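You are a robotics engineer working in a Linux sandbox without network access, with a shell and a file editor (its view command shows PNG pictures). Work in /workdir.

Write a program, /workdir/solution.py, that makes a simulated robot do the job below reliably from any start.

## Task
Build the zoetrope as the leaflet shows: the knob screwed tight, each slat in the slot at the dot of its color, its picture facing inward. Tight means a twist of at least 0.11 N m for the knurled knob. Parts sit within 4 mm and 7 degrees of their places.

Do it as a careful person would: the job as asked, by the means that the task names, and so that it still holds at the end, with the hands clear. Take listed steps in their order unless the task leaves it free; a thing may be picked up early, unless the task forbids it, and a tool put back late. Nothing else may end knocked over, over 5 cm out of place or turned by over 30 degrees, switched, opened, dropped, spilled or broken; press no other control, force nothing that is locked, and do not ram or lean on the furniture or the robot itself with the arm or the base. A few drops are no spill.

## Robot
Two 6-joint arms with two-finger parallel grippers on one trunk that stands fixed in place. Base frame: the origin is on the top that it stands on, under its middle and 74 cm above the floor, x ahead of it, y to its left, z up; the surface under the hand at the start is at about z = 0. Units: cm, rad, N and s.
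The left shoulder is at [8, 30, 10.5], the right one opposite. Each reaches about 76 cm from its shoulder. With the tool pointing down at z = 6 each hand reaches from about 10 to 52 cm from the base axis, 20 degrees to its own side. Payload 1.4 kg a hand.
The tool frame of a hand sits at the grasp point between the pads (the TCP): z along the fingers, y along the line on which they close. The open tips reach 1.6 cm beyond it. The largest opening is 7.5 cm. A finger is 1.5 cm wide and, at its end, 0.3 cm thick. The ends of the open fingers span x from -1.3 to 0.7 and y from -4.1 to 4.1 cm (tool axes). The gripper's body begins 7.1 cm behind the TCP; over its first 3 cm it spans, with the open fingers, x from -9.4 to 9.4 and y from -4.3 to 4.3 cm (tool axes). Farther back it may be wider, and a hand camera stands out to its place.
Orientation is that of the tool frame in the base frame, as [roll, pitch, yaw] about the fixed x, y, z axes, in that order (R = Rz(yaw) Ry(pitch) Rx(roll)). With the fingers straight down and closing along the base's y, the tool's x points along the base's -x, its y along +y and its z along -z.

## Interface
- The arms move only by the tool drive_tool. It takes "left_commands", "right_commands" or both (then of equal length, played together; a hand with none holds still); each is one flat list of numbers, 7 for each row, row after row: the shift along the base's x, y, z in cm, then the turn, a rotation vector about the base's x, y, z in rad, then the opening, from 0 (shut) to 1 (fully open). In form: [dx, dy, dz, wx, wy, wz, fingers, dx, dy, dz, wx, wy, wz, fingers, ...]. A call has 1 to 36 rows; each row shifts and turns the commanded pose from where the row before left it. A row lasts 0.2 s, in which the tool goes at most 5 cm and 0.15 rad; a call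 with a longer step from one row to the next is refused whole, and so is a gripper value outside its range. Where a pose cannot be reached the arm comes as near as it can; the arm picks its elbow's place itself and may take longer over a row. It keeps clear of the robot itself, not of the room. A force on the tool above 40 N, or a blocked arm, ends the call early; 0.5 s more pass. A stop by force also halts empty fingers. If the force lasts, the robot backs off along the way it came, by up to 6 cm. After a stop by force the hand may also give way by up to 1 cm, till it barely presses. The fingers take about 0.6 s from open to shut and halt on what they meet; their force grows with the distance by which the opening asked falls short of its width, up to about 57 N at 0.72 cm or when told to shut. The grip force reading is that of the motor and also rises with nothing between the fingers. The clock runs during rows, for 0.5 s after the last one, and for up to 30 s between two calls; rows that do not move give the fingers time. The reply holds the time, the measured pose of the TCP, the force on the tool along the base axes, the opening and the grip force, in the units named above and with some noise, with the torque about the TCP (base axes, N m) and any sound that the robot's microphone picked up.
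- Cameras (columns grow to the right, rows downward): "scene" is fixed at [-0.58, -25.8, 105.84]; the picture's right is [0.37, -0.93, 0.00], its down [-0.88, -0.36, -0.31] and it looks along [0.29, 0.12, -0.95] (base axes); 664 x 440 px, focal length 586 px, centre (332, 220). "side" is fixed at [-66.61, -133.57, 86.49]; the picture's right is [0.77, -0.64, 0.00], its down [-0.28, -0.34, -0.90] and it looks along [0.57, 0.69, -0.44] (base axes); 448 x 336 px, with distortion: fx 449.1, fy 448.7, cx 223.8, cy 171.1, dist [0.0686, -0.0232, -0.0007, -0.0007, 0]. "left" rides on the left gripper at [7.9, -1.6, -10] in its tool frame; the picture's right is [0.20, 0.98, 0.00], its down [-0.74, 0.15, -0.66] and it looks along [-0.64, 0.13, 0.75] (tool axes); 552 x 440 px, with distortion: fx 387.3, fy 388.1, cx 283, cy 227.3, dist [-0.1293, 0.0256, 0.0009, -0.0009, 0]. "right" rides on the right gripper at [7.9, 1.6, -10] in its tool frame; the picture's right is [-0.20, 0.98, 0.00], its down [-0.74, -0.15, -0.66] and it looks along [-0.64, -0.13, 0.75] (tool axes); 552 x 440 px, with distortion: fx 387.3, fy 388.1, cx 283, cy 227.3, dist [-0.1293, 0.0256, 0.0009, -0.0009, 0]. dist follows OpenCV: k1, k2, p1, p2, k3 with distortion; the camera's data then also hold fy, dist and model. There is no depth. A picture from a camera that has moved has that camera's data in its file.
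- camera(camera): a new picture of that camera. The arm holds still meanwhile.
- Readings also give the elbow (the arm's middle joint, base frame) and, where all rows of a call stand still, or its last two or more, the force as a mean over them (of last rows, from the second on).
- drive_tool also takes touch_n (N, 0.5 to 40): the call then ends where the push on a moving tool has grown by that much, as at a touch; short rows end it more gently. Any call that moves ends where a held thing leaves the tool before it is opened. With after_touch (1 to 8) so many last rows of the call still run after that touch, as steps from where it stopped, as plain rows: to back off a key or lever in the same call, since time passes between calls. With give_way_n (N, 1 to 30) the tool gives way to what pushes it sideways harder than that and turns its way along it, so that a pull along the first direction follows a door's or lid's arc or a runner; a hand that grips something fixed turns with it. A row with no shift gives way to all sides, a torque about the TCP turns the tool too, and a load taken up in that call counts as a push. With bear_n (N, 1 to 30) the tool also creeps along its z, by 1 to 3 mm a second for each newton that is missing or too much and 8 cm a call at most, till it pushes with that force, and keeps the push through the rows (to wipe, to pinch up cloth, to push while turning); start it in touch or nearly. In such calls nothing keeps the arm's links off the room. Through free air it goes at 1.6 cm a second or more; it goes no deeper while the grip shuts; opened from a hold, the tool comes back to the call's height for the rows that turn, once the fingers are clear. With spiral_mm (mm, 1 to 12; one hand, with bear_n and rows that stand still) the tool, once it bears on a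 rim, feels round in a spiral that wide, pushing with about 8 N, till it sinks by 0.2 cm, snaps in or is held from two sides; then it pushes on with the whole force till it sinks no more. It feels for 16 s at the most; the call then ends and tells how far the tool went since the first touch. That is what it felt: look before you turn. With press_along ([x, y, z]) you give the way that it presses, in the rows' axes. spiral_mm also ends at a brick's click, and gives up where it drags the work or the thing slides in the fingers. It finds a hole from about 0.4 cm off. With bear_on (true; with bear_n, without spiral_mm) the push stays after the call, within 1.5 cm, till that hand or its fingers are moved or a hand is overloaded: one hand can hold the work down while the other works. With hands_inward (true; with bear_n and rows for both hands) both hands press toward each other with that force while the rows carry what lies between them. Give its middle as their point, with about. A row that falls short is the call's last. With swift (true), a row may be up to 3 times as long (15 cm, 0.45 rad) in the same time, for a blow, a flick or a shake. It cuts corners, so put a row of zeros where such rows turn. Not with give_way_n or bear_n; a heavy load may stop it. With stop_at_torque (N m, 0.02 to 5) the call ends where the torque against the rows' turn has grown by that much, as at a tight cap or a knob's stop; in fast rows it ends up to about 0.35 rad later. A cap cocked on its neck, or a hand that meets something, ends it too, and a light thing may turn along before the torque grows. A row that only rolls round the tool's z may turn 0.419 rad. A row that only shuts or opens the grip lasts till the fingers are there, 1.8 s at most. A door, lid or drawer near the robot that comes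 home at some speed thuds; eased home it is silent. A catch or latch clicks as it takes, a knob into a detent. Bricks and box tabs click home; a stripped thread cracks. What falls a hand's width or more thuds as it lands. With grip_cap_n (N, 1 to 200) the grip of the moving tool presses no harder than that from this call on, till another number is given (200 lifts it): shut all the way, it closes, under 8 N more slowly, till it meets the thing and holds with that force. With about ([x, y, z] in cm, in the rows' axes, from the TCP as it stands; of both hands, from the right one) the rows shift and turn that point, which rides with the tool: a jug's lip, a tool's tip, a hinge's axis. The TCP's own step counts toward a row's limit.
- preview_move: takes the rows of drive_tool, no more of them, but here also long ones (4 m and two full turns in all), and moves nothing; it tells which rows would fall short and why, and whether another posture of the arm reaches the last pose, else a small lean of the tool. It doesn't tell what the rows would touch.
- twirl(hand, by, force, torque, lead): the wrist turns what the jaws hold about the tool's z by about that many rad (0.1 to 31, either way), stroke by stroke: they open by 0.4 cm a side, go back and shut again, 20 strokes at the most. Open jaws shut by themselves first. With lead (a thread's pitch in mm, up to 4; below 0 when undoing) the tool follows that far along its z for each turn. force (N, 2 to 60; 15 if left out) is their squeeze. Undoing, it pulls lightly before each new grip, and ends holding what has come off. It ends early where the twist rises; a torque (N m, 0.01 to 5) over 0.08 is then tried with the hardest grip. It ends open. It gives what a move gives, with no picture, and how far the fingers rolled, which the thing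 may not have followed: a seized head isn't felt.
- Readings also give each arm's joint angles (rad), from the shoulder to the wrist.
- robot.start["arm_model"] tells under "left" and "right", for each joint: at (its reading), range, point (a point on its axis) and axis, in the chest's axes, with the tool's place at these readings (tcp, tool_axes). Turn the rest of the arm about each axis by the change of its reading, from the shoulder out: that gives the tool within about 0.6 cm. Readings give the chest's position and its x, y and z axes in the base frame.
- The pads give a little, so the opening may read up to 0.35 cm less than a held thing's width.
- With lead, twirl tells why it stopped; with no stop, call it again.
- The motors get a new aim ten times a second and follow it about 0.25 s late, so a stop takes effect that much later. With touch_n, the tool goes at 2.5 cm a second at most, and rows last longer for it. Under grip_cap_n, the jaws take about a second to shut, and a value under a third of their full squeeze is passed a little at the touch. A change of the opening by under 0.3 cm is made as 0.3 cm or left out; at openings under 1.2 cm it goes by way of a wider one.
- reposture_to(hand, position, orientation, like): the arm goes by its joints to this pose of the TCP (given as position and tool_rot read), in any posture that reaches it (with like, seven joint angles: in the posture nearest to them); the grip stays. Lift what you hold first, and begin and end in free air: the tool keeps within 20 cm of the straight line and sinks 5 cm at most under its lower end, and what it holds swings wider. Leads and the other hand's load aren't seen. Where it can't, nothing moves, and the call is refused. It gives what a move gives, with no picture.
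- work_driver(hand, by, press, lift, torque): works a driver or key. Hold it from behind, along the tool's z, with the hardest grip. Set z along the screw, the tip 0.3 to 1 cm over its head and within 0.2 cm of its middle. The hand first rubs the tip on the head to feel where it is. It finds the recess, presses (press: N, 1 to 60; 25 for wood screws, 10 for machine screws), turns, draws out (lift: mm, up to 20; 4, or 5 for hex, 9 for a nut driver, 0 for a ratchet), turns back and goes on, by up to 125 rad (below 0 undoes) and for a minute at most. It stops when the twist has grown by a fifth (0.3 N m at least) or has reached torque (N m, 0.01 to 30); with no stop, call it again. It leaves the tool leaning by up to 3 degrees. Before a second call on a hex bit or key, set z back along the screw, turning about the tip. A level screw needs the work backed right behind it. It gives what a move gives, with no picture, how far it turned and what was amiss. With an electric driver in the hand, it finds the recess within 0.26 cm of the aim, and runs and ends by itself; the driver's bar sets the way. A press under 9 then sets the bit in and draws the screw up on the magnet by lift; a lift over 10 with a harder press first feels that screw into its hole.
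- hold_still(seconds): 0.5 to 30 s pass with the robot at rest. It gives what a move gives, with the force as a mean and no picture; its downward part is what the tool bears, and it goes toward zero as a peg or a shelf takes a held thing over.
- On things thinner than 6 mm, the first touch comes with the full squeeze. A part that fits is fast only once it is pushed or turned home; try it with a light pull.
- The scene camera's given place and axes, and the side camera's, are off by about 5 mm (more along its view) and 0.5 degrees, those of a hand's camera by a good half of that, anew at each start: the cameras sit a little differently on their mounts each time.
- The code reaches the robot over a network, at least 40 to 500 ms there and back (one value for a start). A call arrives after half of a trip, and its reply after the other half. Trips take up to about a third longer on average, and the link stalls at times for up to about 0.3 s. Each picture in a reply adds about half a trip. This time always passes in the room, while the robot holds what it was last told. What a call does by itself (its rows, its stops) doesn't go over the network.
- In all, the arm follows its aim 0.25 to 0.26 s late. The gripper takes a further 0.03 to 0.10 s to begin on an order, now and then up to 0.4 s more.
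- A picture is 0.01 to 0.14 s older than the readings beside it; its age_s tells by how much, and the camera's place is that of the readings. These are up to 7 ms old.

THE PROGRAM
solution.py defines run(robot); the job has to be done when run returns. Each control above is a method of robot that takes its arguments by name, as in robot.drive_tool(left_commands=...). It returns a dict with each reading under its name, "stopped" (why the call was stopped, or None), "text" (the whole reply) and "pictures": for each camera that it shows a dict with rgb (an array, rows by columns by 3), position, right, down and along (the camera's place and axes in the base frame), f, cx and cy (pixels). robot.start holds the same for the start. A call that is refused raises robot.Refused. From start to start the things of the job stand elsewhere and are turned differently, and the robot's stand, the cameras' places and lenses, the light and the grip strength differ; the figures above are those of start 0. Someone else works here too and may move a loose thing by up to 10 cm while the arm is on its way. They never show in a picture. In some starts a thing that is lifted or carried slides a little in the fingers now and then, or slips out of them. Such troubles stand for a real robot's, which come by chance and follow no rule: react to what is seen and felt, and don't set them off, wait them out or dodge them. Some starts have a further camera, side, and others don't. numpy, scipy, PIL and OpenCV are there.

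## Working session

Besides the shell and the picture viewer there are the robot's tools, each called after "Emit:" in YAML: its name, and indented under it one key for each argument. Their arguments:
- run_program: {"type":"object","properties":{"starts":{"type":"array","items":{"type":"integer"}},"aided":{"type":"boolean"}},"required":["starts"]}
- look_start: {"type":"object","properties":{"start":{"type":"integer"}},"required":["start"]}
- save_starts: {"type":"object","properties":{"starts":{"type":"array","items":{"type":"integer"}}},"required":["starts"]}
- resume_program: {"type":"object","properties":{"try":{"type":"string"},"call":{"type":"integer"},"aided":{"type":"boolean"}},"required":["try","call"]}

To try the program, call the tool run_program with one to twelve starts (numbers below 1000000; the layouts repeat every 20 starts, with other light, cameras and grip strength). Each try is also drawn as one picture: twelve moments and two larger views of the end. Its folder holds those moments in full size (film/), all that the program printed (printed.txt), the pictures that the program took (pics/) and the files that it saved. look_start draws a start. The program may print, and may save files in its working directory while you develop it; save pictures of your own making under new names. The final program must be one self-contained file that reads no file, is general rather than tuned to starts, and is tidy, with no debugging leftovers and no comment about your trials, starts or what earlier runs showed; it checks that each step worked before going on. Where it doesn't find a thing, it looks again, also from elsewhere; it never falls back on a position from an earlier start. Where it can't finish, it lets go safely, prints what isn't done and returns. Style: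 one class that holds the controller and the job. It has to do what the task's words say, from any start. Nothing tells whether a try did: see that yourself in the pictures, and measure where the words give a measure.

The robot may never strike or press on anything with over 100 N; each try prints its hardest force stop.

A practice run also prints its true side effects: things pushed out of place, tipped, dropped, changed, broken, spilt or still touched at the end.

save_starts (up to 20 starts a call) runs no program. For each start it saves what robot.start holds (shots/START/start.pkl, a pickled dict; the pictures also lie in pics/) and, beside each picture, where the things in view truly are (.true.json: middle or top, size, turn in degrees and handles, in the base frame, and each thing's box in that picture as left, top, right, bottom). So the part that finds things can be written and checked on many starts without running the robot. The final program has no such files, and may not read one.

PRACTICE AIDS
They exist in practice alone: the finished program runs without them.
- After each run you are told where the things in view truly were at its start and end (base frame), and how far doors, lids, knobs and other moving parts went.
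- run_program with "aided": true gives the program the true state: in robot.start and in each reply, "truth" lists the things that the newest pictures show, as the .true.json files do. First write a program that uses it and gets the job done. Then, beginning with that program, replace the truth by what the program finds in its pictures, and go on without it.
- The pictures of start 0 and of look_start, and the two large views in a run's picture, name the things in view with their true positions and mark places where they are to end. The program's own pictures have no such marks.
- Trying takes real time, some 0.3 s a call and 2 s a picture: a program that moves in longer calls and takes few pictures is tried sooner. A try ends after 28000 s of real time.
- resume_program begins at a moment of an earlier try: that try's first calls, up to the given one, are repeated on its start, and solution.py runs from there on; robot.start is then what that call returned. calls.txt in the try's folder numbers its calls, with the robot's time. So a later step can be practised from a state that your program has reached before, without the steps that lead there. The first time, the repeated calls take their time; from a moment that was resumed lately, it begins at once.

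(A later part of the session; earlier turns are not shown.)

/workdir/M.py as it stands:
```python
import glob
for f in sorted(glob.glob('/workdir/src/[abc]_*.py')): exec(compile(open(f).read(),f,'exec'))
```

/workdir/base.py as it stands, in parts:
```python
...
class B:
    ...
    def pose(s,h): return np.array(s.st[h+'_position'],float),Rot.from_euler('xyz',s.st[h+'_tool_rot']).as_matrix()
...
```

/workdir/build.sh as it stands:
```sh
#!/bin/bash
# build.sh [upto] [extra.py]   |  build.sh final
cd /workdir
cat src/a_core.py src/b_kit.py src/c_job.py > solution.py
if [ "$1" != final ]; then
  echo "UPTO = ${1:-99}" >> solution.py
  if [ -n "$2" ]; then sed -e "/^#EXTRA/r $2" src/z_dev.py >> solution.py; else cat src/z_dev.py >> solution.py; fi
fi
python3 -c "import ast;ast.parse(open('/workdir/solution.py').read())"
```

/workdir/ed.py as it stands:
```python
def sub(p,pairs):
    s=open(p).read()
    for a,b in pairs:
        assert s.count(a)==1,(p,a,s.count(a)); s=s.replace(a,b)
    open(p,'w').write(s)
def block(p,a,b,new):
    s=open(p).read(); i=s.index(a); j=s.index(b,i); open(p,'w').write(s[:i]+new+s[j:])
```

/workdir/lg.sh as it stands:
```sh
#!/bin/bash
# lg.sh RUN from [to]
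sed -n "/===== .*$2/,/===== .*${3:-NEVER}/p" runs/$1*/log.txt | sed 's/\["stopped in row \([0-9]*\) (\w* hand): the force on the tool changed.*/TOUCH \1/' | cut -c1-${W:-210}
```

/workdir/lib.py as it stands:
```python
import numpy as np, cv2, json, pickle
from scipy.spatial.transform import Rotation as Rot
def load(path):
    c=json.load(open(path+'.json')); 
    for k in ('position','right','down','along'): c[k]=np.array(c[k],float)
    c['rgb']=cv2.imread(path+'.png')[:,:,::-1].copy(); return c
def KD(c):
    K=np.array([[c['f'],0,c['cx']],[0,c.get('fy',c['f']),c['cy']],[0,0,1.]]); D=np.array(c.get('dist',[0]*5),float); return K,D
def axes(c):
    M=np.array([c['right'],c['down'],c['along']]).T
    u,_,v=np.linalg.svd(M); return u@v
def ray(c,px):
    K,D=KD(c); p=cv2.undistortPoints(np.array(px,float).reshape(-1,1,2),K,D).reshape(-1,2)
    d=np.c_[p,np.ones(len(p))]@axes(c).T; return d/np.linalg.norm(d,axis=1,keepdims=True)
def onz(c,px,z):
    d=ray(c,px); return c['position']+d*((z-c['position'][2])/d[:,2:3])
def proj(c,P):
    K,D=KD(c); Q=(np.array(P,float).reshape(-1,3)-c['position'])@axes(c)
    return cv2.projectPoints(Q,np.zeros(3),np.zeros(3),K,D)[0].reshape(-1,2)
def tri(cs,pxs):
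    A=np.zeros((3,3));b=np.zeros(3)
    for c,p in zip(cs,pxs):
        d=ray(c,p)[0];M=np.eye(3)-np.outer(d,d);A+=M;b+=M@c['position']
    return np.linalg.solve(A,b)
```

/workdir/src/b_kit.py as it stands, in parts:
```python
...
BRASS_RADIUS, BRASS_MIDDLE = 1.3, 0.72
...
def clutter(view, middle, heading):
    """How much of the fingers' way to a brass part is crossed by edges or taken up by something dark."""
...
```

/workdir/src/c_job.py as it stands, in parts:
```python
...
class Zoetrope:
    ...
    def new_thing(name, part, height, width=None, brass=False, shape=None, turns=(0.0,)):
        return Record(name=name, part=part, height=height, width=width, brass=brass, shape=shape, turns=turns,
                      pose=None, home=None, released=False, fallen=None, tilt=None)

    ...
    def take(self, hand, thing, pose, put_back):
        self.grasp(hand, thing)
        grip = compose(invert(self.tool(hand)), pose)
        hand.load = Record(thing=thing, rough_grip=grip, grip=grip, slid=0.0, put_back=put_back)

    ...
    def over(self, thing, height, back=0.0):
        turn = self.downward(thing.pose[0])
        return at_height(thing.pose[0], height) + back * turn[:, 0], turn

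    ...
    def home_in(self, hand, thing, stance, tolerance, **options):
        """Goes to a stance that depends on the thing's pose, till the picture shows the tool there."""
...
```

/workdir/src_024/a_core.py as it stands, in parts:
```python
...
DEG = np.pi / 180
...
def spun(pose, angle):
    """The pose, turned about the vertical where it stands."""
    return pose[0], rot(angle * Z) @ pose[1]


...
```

```bash
cd /workdir && sed -n 296,552p src/c_job.py
```

```text
                return False
        point, turn = found.pose
        if thing is self.disc:
            turn = turn @ turn_by_dots(view, thing.part, found.pose)
        if not thing.brass:
            tilt = swing(turn[:, 2], Z)
            point, turn = view.pivot + tilt @ (point - view.pivot), tilt @ turn
            hand.error = tilt @ hand.error[0], hand.error[1] + thing.height - point[2]
            hand.known_errors.append((place(hand.read, hand.mount[0]), hand.error, found.doubt[3:5].max()))
            point = at_height(point, thing.height)
            self.aim_view(hand, view)
        thing.pose = upright(point, bearing_of(turn[:, 0]))
        return True

    def watch(self, hand, thing):
        view = self.look(hand)
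        if not self.sight(hand, thing, view):
            raise Mishap(f"the {thing.name} is not where it was")
        return view

    @staticmethod
    def recall(hand, pose):
        """Takes the error that is best known for a pose like this one; tells by what angle it may be off."""
        eye, least = place(pose, hand.mount[0]), np.inf
        for where, error, doubt in hand.known_errors:
            doubt += 0.003 + 0.0018 * np.linalg.norm(eye - where)
            if doubt < least:
                hand.error, least = error, doubt
        return min(least, 0.06)

    def candidates(self, views, hand, thing):
        """Likely places of the thing within the hand's reach, best first."""
        base = hand.arm.points[0]
        views = [without_glare(view) if thing.brass else view for view in views]
        half = 3 if thing.brass else 6
        tiles = [upright([base[0] + x, base[1] + y, thing.height])
                 for x in range(3 + half, 39, 2 * half) for y in range(half - 36, 36, 2 * half)]
        found = [self.rough_place(view, thing, tile, half + 0.2) for view in views for tile in tiles]
        return [pose for score, pose in sorted(found, key=lambda result: -result[0])
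                if score > 0.33 and 10 < apart(pose, [base]) < 48]

    def viewpoint(self, hand, thing, aside=0.0):
        if thing is self.tray:
            return compose(thing.pose, (np.array([aside, 11.0, 17.0]), attitude(-90 * DEG - aside * 1.6 * DEG, 8 * DEG)))
        if hand is self.left:
            return compose(upright(thing.pose[0], WORK_AZIMUTH), (np.array([2.0, -1.0, 14.0]), attitude(-90 * DEG, 15 * DEG)))
        return self.over(thing, RIGHT_CLEAR, back=2.0)

    def surveys(self, hand):
        """Pictures of the hand's side of the table, from one place after another."""
        base = hand.arm.points[0]
        inward = 1 if hand is self.right else -1
        yield self.look(hand), self.picture("scene")
        for aside, lean in ((60 * DEG, 0), (20 * DEG, 10 * DEG)):
            for azimuth in np.array([35, 0, -35, 65]) * inward * DEG:
                point = at_height(base + rot(azimuth * Z) @ (22 * X), 20)
                self.travel(hand, (point, attitude(azimuth - aside, lean)), 20)
                yield self.look(hand), self.picture("scene")

    def confirm(self, hand, thing):
        """Goes to see whether the thing is where it is thought to be."""
        viewpoint = self.viewpoint(hand, thing)
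        if strain(hand.arm, viewpoint) > 25 * DEG:
            return False
        self.travel(hand, viewpoint)
        view = self.look(hand)
        if thing.brass and thing.released:
            thing.fallen = self.seen_fallen(view, thing)
            if thing.fallen:
                return True
        if not self.sight(hand, thing, view, 3.5):
            return False
        if thing is self.bearing and not shows_hole(view, thing.pose[0] + BEARING_HEIGHT * Z):
            self.knob.pose = thing.pose
            return False
        return True

    def seen_fallen(self, view, thing):
        """The form in which the picture shows a fallen brass part, unless it stands upright on the table or the tray."""
        score, rough = self.rough_place(view, thing, upright(at_height(thing.pose[0], TRAY_FLOOR)), 3.5)
        if score < 0.3:
            return None

        def fitted(tilt):
            found = self.exact_place(view, self.fallen_form(thing, tilt), shifted(rough, BRASS_MIDDLE * Z), FALLEN_BRASS)
            return Record(**vars(found), middle=found.pose[0], axis=found.pose[1] @ rot(tilt * Y) @ Z)

        tilts = np.array([10, 50, 90]) * DEG
        on_head = thing is self.knob and shows_hole(view, fitted(np.pi).middle + BRASS_MIDDLE * Z)
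        found = best(map(fitted, np.pi - tilts if on_head else tilts))
        axis = found.axis * (np.sign(found.axis[2]) if thing is self.bearing else 1)
        tilt = np.arccos(axis[2])
        if found.share < 0.65 or found.middle[2] < 0 or (tilt < 8 * DEG and found.middle[2] < 2):
            return None
        if not on_head and found.merit < 1.55 * self.exact_place(view, thing, rough).merit:
            return None
        if thing is self.bearing and tilt < 40 * DEG and not shows_hole(view, found.middle + BRASS_MIDDLE * axis):
            return None
        form = self.fallen_form(thing, tilt)
        form.pose = upright(found.middle, bearing_of(axis))
        return form

    def find(self, hand, thing):
        """Brings the hand to where its camera sees the thing, searching for it if need be."""
        if thing.pose is not None and self.confirm(hand, thing):
            return
        tried = []
        for views in self.surveys(hand):
            enough = len(tried) + 3
            for pose in self.candidates(views, hand, thing):
                if len(tried) < enough and all(apart(pose, other) > 3 for other in tried):
                    thing.pose = pose
                    if self.confirm(hand, thing):
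                        return
                    tried.append(pose)
        raise Mishap(f"the {thing.name} was not found")

    def home_in(self, hand, thing, stance, tolerance, **options):
        """Goes to a stance that depends on the thing's pose, till the picture shows the tool there."""
        for _ in range(5):
            self.go(hand, stance(), **options)
            self.watch(hand, thing)
            if apart(self.tool(hand), stance()) < tolerance:
                return
        if apart(self.tool(hand), stance()) > tolerance + 0.3:
            raise Mishap(f"the {hand.name} hand doesn't get to the {thing.name}")

    # ------------------------------------------------------------ foot, bearing, disc and knob

    def prepare(self):
        for hand in self.hands:
            self.park(hand)
            self.calibrate(hand)

    def finger_room(self, thing, height):
        """The roll that gives the right fingers room beside a brass part, and whether it is cramped even so."""
        hand = self.right
        self.travel(hand, self.viewpoint(hand, thing))
        view = self.watch(hand, thing)
        heading = bearing_of(-self.downward(thing.pose[0])[:, 0])
        costs = {roll: clutter(view, thing.pose[0] + BRASS_MIDDLE * Z, heading + roll) for roll in np.arange(-8, 11) * 10 * DEG}
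        if costs[0] > 0.09:
            for roll in sorted(costs, key=lambda roll: costs[roll] + 0.02 * abs(roll)):
                if all(self.reaches(hand, spun(self.over(thing, z), roll)) for z in (height, CARRY_HEIGHT)):
                    return roll, costs[roll] > CRAMPED
        return 0.0, costs[0] > CRAMPED

    @staticmethod
    def care(thing):
        """The options for an approach: by touch if the thing has fallen, for it may lie close to another."""
        return {"touch_n": 15} if thing.released else {}

    def pick(self, thing, height):
        """Takes a round thing with the right hand, the tool on its axis."""
        hand = self.right
        hand.opening = max(thing.width + 2.2, 4.0) / 7.5
        self.find(hand, thing)
        for _ in range(4):
            if thing.fallen:
                self.set_upright(thing)
                self.find(hand, thing)
        if thing.fallen:
            raise Mishap(f"the {thing.name} doesn't stand up")
        roll, cramped = self.finger_room(thing, height) if thing.brass else (0.0, False)
        above = (SPINDLE_TIP + 0.5 if height >= SPINDLE_GRIP else height) + 2.5
        self.home_in(hand, thing, lambda: spun(self.over(thing, above), roll), 0.4, **self.care(thing))
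        if thing.brass and thing.pose[0][2] < TRAY_FLOOR / 3:
            height -= 0.3
        elif cramped:
            height += 0.5
        self.home_in(hand, thing, lambda: spun(self.over(thing, height), roll), 0.12, touch_n=12)
        source = thing.pose
        thing.home = thing.home or source

        def put_back():
            self.travel(hand, self.carrying(source, source[0][2] + 1.5), hand.clear + 1)
            self.move(hand, self.carrying(source, source[0][2] - 0.5), step=0.5, touch_n=8)

        self.take(hand, thing, source, put_back)

    def set_upright(self, thing):
        """Lifts a fallen brass part, tips it back as far as the hand can and lets it down where it first stood."""
        hand, form, home = self.right, thing.fallen, thing.home[0]

        def stance(middle, heading, lean, above=0.0):
            turn = attitude(heading, lean)
            return middle + above * Z - 1.05 * turn[:, 2], turn

        top = bearing_of(form.pose[1][:, 0])
        ways = [(top + flip, sign, share * min(form.tilt / 2, TIP_LEAN))
                for share in (1, 0.5, 0) for flip, sign in ((np.pi, 1), (0, -1))]
        for heading, sign, lean in ways:
            if all(self.reaches(hand, stance(form.pose[0], heading, sign * lean, above)) for above in (0, 8)):
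                break
        self.travel(hand, stance(form.pose[0], heading, sign * lean, 8))
        self.go(hand, stance(form.pose[0], heading, sign * lean, 3), **self.care(thing))
        self.watch(hand, form)
        self.move(hand, *[stance(form.pose[0], heading, sign * lean, above) for above in (2, 0)], step=0.5, touch_n=8)
        self.grasp(hand, form)
        thing.pose, thing.fallen = thing.home, None
        back = min(form.tilt - lean, TIP_LEAN)
        rest = form.tilt - lean - back
        middle = at_height(home, TRAY_FLOOR + BRASS_MIDDLE * abs(np.cos(rest)) + BRASS_RADIUS * np.sin(rest))
        side = np.sign(wrap(heading - bearing_of(form.pose[0] - hand.arm.points[0])))
        sideways = bearing_of(home - hand.arm.points[0]) + side * 60 * DEG, -sign * back
        self.travel(hand, stance(middle, *sideways, 2), CARRY_HEIGHT + 2 if apart(form.pose, [home]) < 12 else hand.clear + 1)
        self.move(hand, stance(middle, *sideways, 0.25), step=0.5, touch_n=8)
        self.release(hand)

    def carrying(self, place, height):
        """The right tool's pose that holds its part upright over a place."""
        point, axes = self.right.load.grip
        turn = self.downward(place[0])
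        turn = swing(turn @ axes[:, 2], Z) @ turn
        return at_height(place[0], height) - turn @ point, turn

    def set_at_work_place(self, thing):
        """Sets the foot where both hands can work on it, by its spindle or by the mounted disc."""
        hand = self.right
        goal = upright([WORK_X, min(self.tray.pose[0][1] - TRAY_HALF_WIDTH - 9, -7), 0])
        self.find(hand, thing)
        if apart(thing.pose, goal) < 2.5:
            return
        self.pick(thing, SPINDLE_GRIP if thing is self.foot else HUB_GRIP)
        point, turn = self.tool(hand)
        hand.load.put_back = lambda: self.move(hand, (at_height(self.tool(hand)[0], point[2] - 0.2), turn), step=0.4)
        self.go(hand, (point + 1.8 * Z, turn), step=0.6)
        self.go(hand, (at_height(goal[0], point[2] + 1.3), turn), step=1.2)
        hand.load.put_back()
        thing.pose = at_height(self.tool(hand)[0], thing.height), thing.pose[1]
        self.release(hand)
        self.find(hand, thing)
        if apart(thing.pose, goal) > 2.5:
            raise Mishap("the foot is not at the work place")

    def lower(self, seat):
        """Lowers the held part to its seat, feeling round for the hole where it is held up."""
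        hand = self.right
        for _ in range(3):
            drop = self.held(hand)[0][2] - seat + 0.9
            touched = self.move(hand, shifted(self.tool(hand), -drop * Z), step=0.5, touch_n=8)
            self.check_hold(hand)
            self.look(hand)
            above = self.held(hand)[0][2] - seat
            if not touched or above < -0.45:
                break
            if above < 0.3:
                return
            self.drive(hand, [np.zeros(6)] * 2, bear_n=8, spiral_mm=6)
        raise Mishap(f"the {hand.load.thing.name} doesn't go onto the spindle")

    def sits(self, thing, axis, seat):
        """Whether the picture shows the part on the spindle, at the height of its seat."""
        hand = self.right
        self.travel(hand, self.viewpoint(hand, axis))
        view = self.look(hand)
        rough = upright(at_height(axis.pose[0], seat))
```

```bash
cd /workdir && W=200 ./lg.sh 029_start297 120 142; cat x_drop.py; cat pv.py
```

```text
ATTEMPTS = 14
class Dev(Dev):
    plan = None
    def take(self, hand, thing, pose, put_back):
        super().take(hand, thing, pose, put_back)
        if self.plan is None:
            self.rng = np.random.default_rng(int(abs(self.robot.start['right_position'][2] * 1000 + self.robot.start['left_position'][0] * 1e4)))
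            self.plan = {k: list(v) for k, v in PLAN.items()}
        self.armed = None
        if self.plan.get(thing.name) and 'mounting the ' + thing.name == S.step:
            lo, hi = self.plan[thing.name].pop(0); D = apart(thing.home, self.foot.pose)
            d = self.rng.uniform(lo, hi)
            self.armed = (thing.home, d if d > 0 else D + d)
    def drive(self, hand, rows, **options):
        if getattr(self, 'armed', None) and hand is self.right and hand.load:
            home, d = self.armed; pts = self.tool(hand)[0] + np.cumsum(np.array(rows)[:, :3], 0)
            far = np.nonzero(np.linalg.norm((pts - self.foot.pose[0])[:, :2], axis=1) <= apart(home, self.foot.pose) - d)[0]
            if len(far) and pts[far[0]][2] > 5.5:
                k = far[0]; self.armed = None
                if k > 30: super().drive(hand, rows[:k - 30]); rows = rows[k - 30:]; k = 30
                out = [[*r, 0.0] for r in rows[:k]] + [[*r, (hand.gap + 0.8) / 7.5] for r in (list(rows[k:k + 2]) + [np.zeros(6)] * 4)[:5]]
                self.note(self.robot.drive_tool(right_commands=[float(n) for r in out for n in r]))
                log('DROP', hand.load.thing.name, 'at', pts[k], 'd %.1f' % d)
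                return super().drive(hand, [np.zeros(6)] * 3)
        return super().drive(hand, rows, **options)
    def seen_fallen(self, view, thing):
        f = super().seen_fallen(view, thing)
        log('STATE', view.call, thing.name, f and (f.pose[0], round(f.tilt / DEG), round(bearing_of(f.pose[1][:, 0]) / DEG)), [(x['centre'], x['yaw'], x['tilt']) for x in S.truth.values() if thing.name in x['name']])
        S.states = getattr(S, 'states', []) + [dict(call=view.call, name=thing.name, view={k: v for k, v in vars(view).items() if k not in ('rgb', 'tone', 'free')}, pose=thing.pose, truth=[x for x in S.truth.values() if thing.name in x['name']])]
        pickle.dump(S.states, open('states.pkl', 'wb'))
        return f
PLAN = {'bearing': [(5, 9), (7, 12), (8, 14), (-14, -3)], 'disc': [(4, 10), (8, 14)], 'knob': [(8, 22)]}
"""pv.py scale cols RUN:call,call ..."""
from fv import *
ims=[]
for a in sys.argv[3:]:
    r,cs=a.split(':'); R=Run(r)
    for c in cs.split(','):
        im=cv2.resize(cv2.imread(R.pics[int(c)]+'.png'),None,fx=float(sys.argv[1]),fy=float(sys.argv[1]),interpolation=cv2.INTER_AREA); cv2.putText(im,f'{r[4:]}:{c}',(4,14),0,.5,(0,255,255),1); ims.append(im)
sheet('v/a.png',ims,int(sys.argv[2]))
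```

```bash
cd /workdir && cat lg.sh; grep -n "^\[1[34][0-9] " runs/029_start297/log.txt | cut -c1-260 | head -40; sed -n 130,142p runs/029_start297/calls.txt | cut -c1-260; ls runs/029_start297/pics | sed -n 1,200p | grep -E "^1[34]" | grep png
```

```text
#!/bin/bash
# lg.sh RUN from [to]
sed -n "/===== .*$2/,/===== .*${3:-NEVER}/p" runs/$1*/log.txt | sed 's/\["stopped in row \([0-9]*\) (\w* hand): the force on the tool changed.*/TOUCH \1/' | cut -c1-${W:-210}
132:[130 t168]  r travel<confirm<find 11 d [-1.28 20.21  0.16] p [18.84, -30.52, 13.06] F [0.2, -0.2, 0.2] o 4.72   
133:[131 t168] STATE 131 bearing None [([20.9, -33.1, 0.7], -50.0, 180)]
134:[131 t168]   sight 812 bearing True 0.79 53 [ 21.23 -33.4    0.3 ] yaw 0.0 err [-2.9  0.2  0. ] -0.04 tool [ 18.86 -30.6   13.05] dbt 0.018 RE
135:[132 t170]  r travel<finger_room<finger_room 3 d [ 1.01 -1.33 -0.05] p [19.79, -31.9, 13.02] F [-0.3, 0.3, -1.6] o 4.72   
136:[133 t170]   sight 814 bearing True 0.87 58 [ 21.34 -33.58   0.14] yaw 0.0 err [-2.9  0.2  0. ] -0.04 tool [ 19.81 -31.99  13.  ] dbt 0.021 
137:[135 t170]   ROOM bearing -10 False
138:[136 t175]  r home_in<pick<mount 4 d [ 1.53 -1.59 -8.2 ] p [21.3, -33.26, 4.78] F [0.3, -0.8, 0.5] o 4.72 {'touch_n': 15}  
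139:[137 t175]   sight 816 bearing True 0.91 61 [ 21.05 -33.46   0.01] yaw 0.0 err [-2.8  0.5  0. ] -0.10 tool [ 21.31 -33.37   4.66] dbt 0.024 
140:[138 t177]  r home_in<pick<mount 2 d [-0.26 -0.08 -2.66] p [21.11, -33.35, 2.82] F [-0.1, -0.1, 2.3] o 4.72 {'touch_n': 12} ["stopped in row 2 (right hand): the force on the tool changed by as much as was asked; the commanded pose now lies on the row's lin
141:[138 t177] MISHAP mounting the bearing the right hand was stopped: stopped in row 2 (right hand): the force on the tool changed by as much as was asked; the commanded pose now lies on the row's line, as far along as the tool got
142:[139 t178]  r rise<release<f 5 d [ 0.    0.   10.28] p [21.1, -33.41, 13.12] F [1.0, -1.0, -0.7] o 4.72   
143:[139 t178] ===== mounting the bearing
144:[140 t181]  r travel<confirm<find 10 d [ 12.08 -13.66  -0.08] p [33.4, -47.16, 13.06] F [3.2, -1.2, 0.1] o 4.72   
145:[141 t181]   sight 829 disc True 0.98 432 [ 33.87 -48.98   0.97] yaw -6.9 err [-0.2  2.4  0.1] -0.07 tool [ 33.35 -47.3   12.97] dbt 0.006 
146:[142 t186]  r travel<sits<sits 18 d [-14.88  35.19   0.02] p [18.31, -11.87, 12.84] F [-1.1, -1.4, -1.0] o 4.72   
147:[143 t186]   sits bearing False [ 20.26 -11.58   3.54] seat 3.5 share 0.30
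148:[144 t187]  r travel<confirm<find 1 d [ 0.18 -0.26  0.19] p [18.58, -12.05, 13.11] F [0.0, 1.2, -0.8] o 4.72   
149:[145 t187]   sight 837 foot True 0.88 181 [ 20.31 -11.52   0.  ] yaw 0.0 err [-3.1 -0.4 -0. ] -0.07 tool [ 18.52 -12.02  13.06] dbt 0.005 
150:[146 t188]  r home_in<mount<mount_bearing 1 d [ 1.79  0.5  -0.86] p [20.47, -11.77, 12.52] F [-0.9, -0.2, -0.8] o 4.72   
151:[147 t188]   sight 853 foot True 0.93 172 [ 20.36 -11.53   0.  ] yaw 0.0 err [-3.  -0.3 -0. ] -0.07 tool [ 20.45 -11.75  12.47] dbt 0.006 
152:[148 t192]  r travel<confirm<find 14 d [ -0.75 -20.22   0.51] p [19.57, -32.15, 13.02] F [0.0, 0.2, -0.4] o 4.72   
153:[149 t192] STATE 149 bearing None [([20.9, -33.1, 0.7], -50.0, 180)]
154:[149 t192]   sight 931 bearing True 0.84 56 [ 21.35 -33.66   0.06] yaw 0.0 err [-2.9  0.2  0. ] -0.04 tool [ 19.59 -32.25  12.98] dbt 0.021 
130 168.4 s drive_tool
131 168.5 s camera
132 170.3 s drive_tool
133 170.4 s camera
134 170.6 s preview_move
135 170.7 s preview_move
136 174.7 s drive_tool
137 174.7 s camera
138 176.7 s drive_tool
139 178.3 s drive_tool
140 181.1 s drive_tool
141 181.3 s camera
142 185.9 s drive_tool
132_right.png
139_right.png
142_right.png
144_right.png
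146_right.png
148_right.png
149_right.png
```

```bash
cd /workdir && cat fv.py | head -40; python3 pv.py 1 2 029_start297:133,137 && echo ok
```

```text
"""fv.py RUN fit,fit,.. [scale] [cols] [crop]"""
import sys,glob,pickle,os
import M
from M import *
from lib import load
from draw import overlay,sheet
np.set_printoptions(precision=2,suppress=True,linewidth=200)
def rundir(r): return r if os.path.isdir(str(r)) else sorted(glob.glob(f'/workdir/runs/{r}*'))[0]
class Run:
    def __init__(s,r):
        s.d=rundir(r); D=pickle.load(open(s.d+'/fits.pkl','rb')); s.fits=D['fits']; s.truths=D['truths']; s.D=D
        fs=sorted((f[:-4] for f in glob.glob(s.d+'/pics/*.png') if not os.path.basename(f).startswith('000_')),key=lambda f:int(os.path.basename(f).split('_')[0]))
        calls=D.get('shots') or [int(l.split()[0]) for l in open(s.d+'/calls.txt') if 'camera' in l]; s.pics=dict(zip(calls[::-1],fs[::-1]))
        s.off=D.get('offset',0)
    def view(s,i,mask=True):
        f=s.fits[i]; v=make_view(load(s.pics[f['call']+s.off])); vars(v).update(f['view'])
        if mask and v.solids: mask_solids(v)
        return v
    def truth(s,call):
        T={}
        for c,t in s.truths:
            if c<=call: T.update({x['name']:x for x in t})
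        return T
if __name__=='__main__':
    R=Run(sys.argv[1]); sc=float(sys.argv[3]) if len(sys.argv)>3 else 1.5; cols=int(sys.argv[4]) if len(sys.argv)>4 else 2
    crop=tuple(map(int,sys.argv[5].split('x'))) if len(sys.argv)>5 else None
    sheet('v/a.png',[overlay(M,R.view(int(i)),R.fits[int(i)]['part'],R.fits[int(i)]['result'].pose,sc,crop,text=f'fit {i}') for i in sys.argv[2].split(',')],cols)
ok
```

View /workdir/v/a.png

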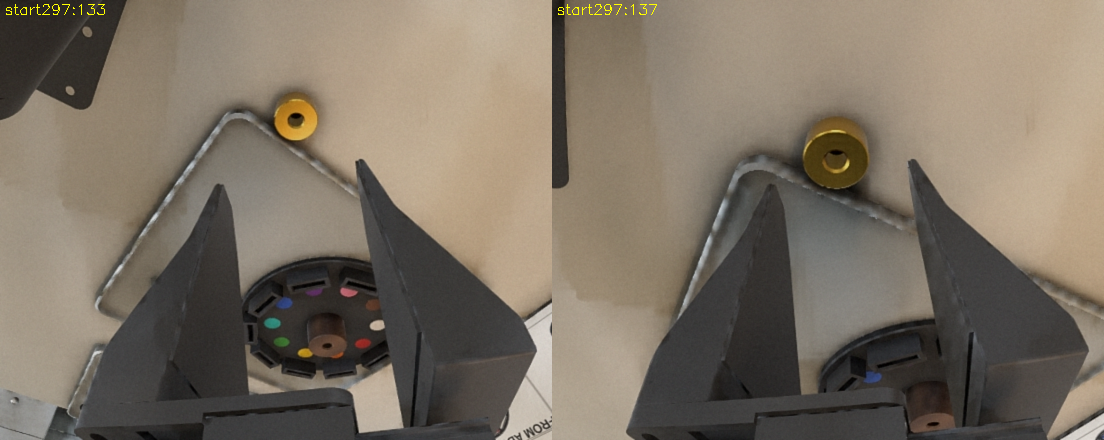

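```bash
cd /workdir && grep -n "def clutter" -A22 src/*.py; cat t_clut.py; cat src/z_dev.py
```

```text
src/b_kit.py:84:def clutter(view, middle, heading):
src/b_kit.py-85-    """How much of the fingers' way to a brass part is crossed by edges or taken up by something dark."""
src/b_kit.py-86-    room = np.array([[x, side * y, 0] for x in np.linspace(-2.1, 2.1, 15) for y in np.linspace(1.2, 3.2, 11) for side in (1, -1)])
src/b_kit.py-87-    pose = upright(middle, heading)
src/b_kit.py-88-    room = room[~hidden(view.eye, place(pose, room), moved(model(solids=[post(1.7, -1.2, 1.2)]), pose).solids)]
src/b_kit.py-89-    before, after = (pixels(view.tone, project(view, place(pose, room + step * Y))).mean(1) for step in (-0.1, 0.1))
src/b_kit.py-90-    edges = np.clip(np.abs(after - before) / 0.1 - 0.5, 0, 1)
src/b_kit.py-91-    return np.maximum(edges, (after < np.percentile(after, 75) - 0.6) & (np.abs(room[:, 0]) < 1)).mean()
src/b_kit.py-92-
src/b_kit.py-93-
src/b_kit.py-94-def standing_slat(sway=0.7):
src/b_kit.py-95-    """The room that a slat takes up in its socket, where its top may sway so far."""
src/b_kit.py-96-    return model(solids=[hull([[x * (SLAT_HALF_THICKNESS + off), y * SLAT_HALF_WIDTH, z] for x in (1, -1) for y in (1, -1)
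src/b_kit.py-97-                               for off, z in ((0.0, SOCKET_HEIGHT), (sway, SLAT_LENGTH))])])
src/b_kit.py-98-
src/b_kit.py-99-
src/b_kit.py-100-def slat_model(colour):
src/b_kit.py-101-    """Origin under the tongue; the picture faces -x."""
src/b_kit.py-102-    t, w, tongue, shoulder = SLAT_HALF_THICKNESS, SLAT_HALF_WIDTH, TONGUE_HALF_WIDTH, SOCKET_HEIGHT + 0.05
src/b_kit.py-103-    edges = []
src/b_kit.py-104-    for s in (1, -1):
src/b_kit.py-105-        for u in (1, -1):
src/b_kit.py-106-            edges += [line(np.array([s * t, u * w, shoulder]), np.array([s * t, u * w, SLAT_LENGTH]), s * X + u * Y, count=20),
from t_fall import *
S=states(['025','028'])
J=Zoetrope.__new__(Zoetrope)
J.bearing=J.new_thing("bearing", bearing_model(), TRAY_FLOOR, 2.55, brass=True); J.knob=J.new_thing("knob", knob_model(), TRAY_FLOOR, 2.55, brass=True)
ims=[];seen=set()
for s in S:
    t=s['truth'][0]; v=s['view']; thing=getattr(J,s['name']); key=(s['id'].split(':')[0][4:],tuple(np.round(np.array(t['centre'][:2])/2,0)),t['tilt'])
    if key in seen or t['tilt'] not in (0,180) or np.linalg.norm(np.array(t['centre'][:2])-s['pose'][0][:2])>3.5: continue
    seen.add(key)
    rough=J.rough_place(v,thing,upright(at_height(s['pose'][0],TRAY_FLOOR)),3.5)[1]
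    m=J.exact_place(v,thing,rough).pose[0]+BRASS_MIDDLE*Z
    h0=bearing_of(m-[8,-30,0])-35*DEG; hs=h0+np.arange(-90,90,15)*DEG
    c=np.array([clutter(v,m,h) for h in hs]); print(s['id'].ljust(13),(c*100).astype(int))
    im=v.rgb.copy(); 
    for h,col in ((h0,(255,0,0)),(hs[c.argmin()],(0,255,0))):
        for sd in (1,-1): cv2.polylines(im,[project(v,place(upright(m,h),[[-.7,sd*1.3,0],[.7,sd*1.3,0],[.7,sd*2.8,0],[-.7,sd*2.8,0]])).astype(np.int32)],True,col,1)
    ims.append(crop(Record(**{**vars(v),'rgb':im}),m,75,1.1,s['id'][2:]+' %d/%d'%(c[6]*100,c.min()*100)))
sheet('v/a.png',ims,8)


# ======== dev harness
import pickle, sys, traceback, time
np.set_printoptions(precision=2, suppress=True, linewidth=200)
LOG = open('log.txt', 'w'); FITS = []; EVENTS = []; S = Record(step='', found=[], call=0, t=0, truth={}, truths=[], shots=[])
def log(*a): print(f'[{S.call} t{S.t:.0f}]', *a, file=LOG, flush=True)
def caller(n=2):
    f = sys._getframe(n); out = []
    while f and len(out) < 4:
        if f.f_code.co_name not in ('<lambda>', 'drive', 'move', 'go', 'run', 'method', 'exact_place', '<genexpr>'): out.append(f.f_code.co_name)
        f = f.f_back
    return '<'.join(out[:3])
class Spy:
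    def __init__(s, robot): s.r = robot; s.start = robot.start; s.Refused = robot.Refused; s.tr(robot.start)
    def tr(s, r):
        t = r.get('truth')
        if t:
            S.truth.update({x['name']: x for x in t}); S.truths.append((S.call, t))
    def __getattr__(s, n):
        def method(**kw):
            r = getattr(s.r, n)(**kw); S.call += 1; S.t = r.get('t', S.t); s.tr(r)
            if n == 'camera': S.shots.append(S.call)
            if 't' in r:
                h = kw.get('hand') or ('left' if 'left_commands' in kw else 'right')
                rows = np.array(kw.get(h + '_commands', [0] * 7)).reshape(-1, 7)
                extra = [l for l in r['text'].split('\n') if not l.startswith(('t:', 'left_', 'right_', 'chest', 'left joints allow', 'right joints allow', 'truth'))]
                log(n if n != 'drive_tool' else '', h[0], caller(), len(rows), 'd', rows[:, :3].sum(0), 'p', r[h + '_position'], 'F', r[h + '_wrist_force'], 'o', r[h + '_opening'],
                    {k: v for k, v in kw.items() if 'commands' not in k} or '', extra or '', r['stopped'] or '')
            return r
        return method
_fit = fit; _make_view = make_view
def make_view(picture):
    v = _make_view(picture); v.call = S.call; return v
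def fit(view, part, prior, spread, reaches, start=None, pivot=None):
    r = _fit(view, part, prior, spread, reaches, start, pivot); d = compose(invert(prior), r.pose)
    r.index = len(FITS); FITS.append(dict(call=view.call, who=caller(), view={k: v for k, v in vars(view).items() if k not in ('rgb', 'tone', 'free')}, part=part, prior=prior, spread=spread, reaches=reaches, start=start, pivot=pivot, result=r))
    if 'calibrate' in caller(): log('    fit', len(FITS) - 1, 'pic', view.call, caller(), 'p', r.pose[0], 'd', d[0], (rotvec(d[1]) / DEG).round(1), 'share %.2f' % r.share, r.count)
    return r
class Dev(Zoetrope):
    def exact_place(self, view, thing, rough, *a):
        r = Zoetrope.exact_place(view, thing, rough, *a); d = compose(invert(rough), r.pose)
        S.last = r; S.found.append(r)
        if 0: log('    fit', r.index, 'pic', view.call, thing.name, 'p', r.pose[0], 'd', d[0], (rotvec(d[1]) / DEG).round(1), 'share %.2f' % r.share, r.count, 'merit %.0f' % r.merit)
        return r
    def colour_scores(self, view):
        sc = super().colour_scores(view); S.scores = S.scores + sc; return sc
    def sort_slats(self):
        S.scores = 0; super().sort_slats(); want = ['teal','pink','yellow','purple','red','white','green','brown','blue','orange']
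        m = S.scores[:, [list(COLOURS).index(c) for c in want]]; d = np.diag(m)
        ok = [self.sockets[c] for c in want] == list(range(10)); log('SORT', ok, d, 'margin %.2f' % (d[:, None] + d - m - m.T + 9 * np.eye(10)).min())
        if not ok: print('SORT WRONG')
    def follow_load(self, hand, view):
        vars(hand.load).setdefault('first_grip', hand.load.rough_grip)
        n = len(FITS); super().follow_load(hand, view); d = compose(invert(hand.load.first_grip), hand.load.grip)
        r = FITS[-1]['result'] if hand.load.thing is self.slat else best(f['result'] for f in FITS[n + hand.load.thing.brass:])
        EVENTS.append(dict(kind='load', call=view.call, index=r.index, name=hand.load.thing.name, step=S.step, tool=self.tool(hand), first=hand.load.first_grip, grip=hand.load.grip))
        log('  load', r.index, 'pic', view.call, hand.load.thing.name, 'p', self.held(hand)[0], 'd', d[0], (rotvec(d[1]) / DEG).round(1), 'share %.2f' % r.share, r.count)
    def finger_room(self, thing, height):
        r = super().finger_room(thing, height); log('  ROOM', thing.name, round(r[0] / DEG), r[1]); return r
    def sits(self, thing, axis, seat):
        ok = super().sits(thing, axis, seat); r = S.last; log('  sits', thing.name, ok, r.pose[0], 'seat', seat, 'share %.2f' % r.share); return ok
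    def stands(self, colour, view):
        nb = [moved(standing_slat(0.4), self.slot(c)).solids[0] for c in self.seated if c != colour]
        log('  STANDS', colour, '%.2f' % colour_match(view, self.slot(colour), self.grey, nb)[:, list(COLOURS).index(colour)].max()); return super().stands(colour, view)
    def attempt(self, name, step):
        def f():
            try: return step()
            except (Mishap, self.robot.Refused) as e: log('MISHAP', name, e); raise Mishap(str(e)[:60])
        return super().attempt(name, f)
    def sight(self, hand, thing, view, *a, **k):
        m = len(S.found); ok = super().sight(hand, thing, view, *a, **k)
        r = max(S.found[m:], key=lambda r: r.share)
        EVENTS.append(dict(kind='sight', call=view.call, index=r.index, name=thing.name, ok=ok, step=S.step, tool=self.tool(hand), pose=thing.pose, error=hand.error, hand=hand.name, who=caller()))
        log('  sight', r.index, thing.name, ok, '%.2f' % r.share, r.count, thing.pose[0], 'yaw %.1f' % (bearing_of(thing.pose[1][:, 0]) / DEG), 'err', (rotvec(hand.error[0]) / DEG).round(1), '%.2f' % hand.error[1], 'tool', self.tool(hand)[0], 'dbt %.3f' % view.doubt, 'RE' * (len(S.found) > m + 1)); return ok
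    def steps(self):
        def wrapped(name, step):
            def f():
                S.step = name; log('=====', name); step(); LOG.flush()
            return f
        return [(n, wrapped(n, s)) for n, s in super().steps()][:UPTO]
#EXTRA
def run(robot):
    job = None
    try:
        job = Dev(Spy(robot)); job.run()
    except Exception:
        log(traceback.format_exc()); print('EXC', traceback.format_exc().splitlines()[-1])
    keep = {e['index'] for e in EVENTS}
    for i, f in enumerate(FITS):
        if i not in keep and 'calibrate' not in f['who'] and 'sits' not in f['who']: FITS[i] = None
    pickle.dump(dict(fits=FITS, events=EVENTS, truths=S.truths, shots=S.shots), open('fits.pkl', 'wb'))
```

```bash
cd /workdir && python3 - <<'E'
from ed import *
sub('src/c_job.py',[
("pose=None, home=None, released=False, fallen=None, tilt=None)","pose=None, home=None, released=False, fallen=None, tilt=None, failed_rolls=[])"),
("""        costs = {roll: clutter(view, thing.pose[0] + BRASS_MIDDLE * Z, heading + roll) for roll in np.arange(-8, 11) * 10 * DEG}
""","""        costs = {roll: clutter(view, thing.pose[0] + BRASS_MIDDLE * Z, heading + roll)
                 + sum(abs(np.sin(roll - other)) < 0.45 for other in thing.failed_rolls) for roll in np.arange(-8, 11) * 10 * DEG}
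"""),
("""        self.home_in(hand, thing, lambda: spun(self.over(thing, height), roll), 0.12, touch_n=12)
        source = thing.pose
""","""        thing.failed_rolls.append(roll)
        self.home_in(hand, thing, lambda: spun(self.over(thing, height), roll), 0.12, touch_n=12)
        source = thing.pose
"""),
("""        self.take(hand, thing, source, put_back)
""","""        self.take(hand, thing, source, put_back)
        thing.failed_rolls.clear()
"""),
])
E
./build.sh 6 x_drop.py
```

```text
(no output)
```

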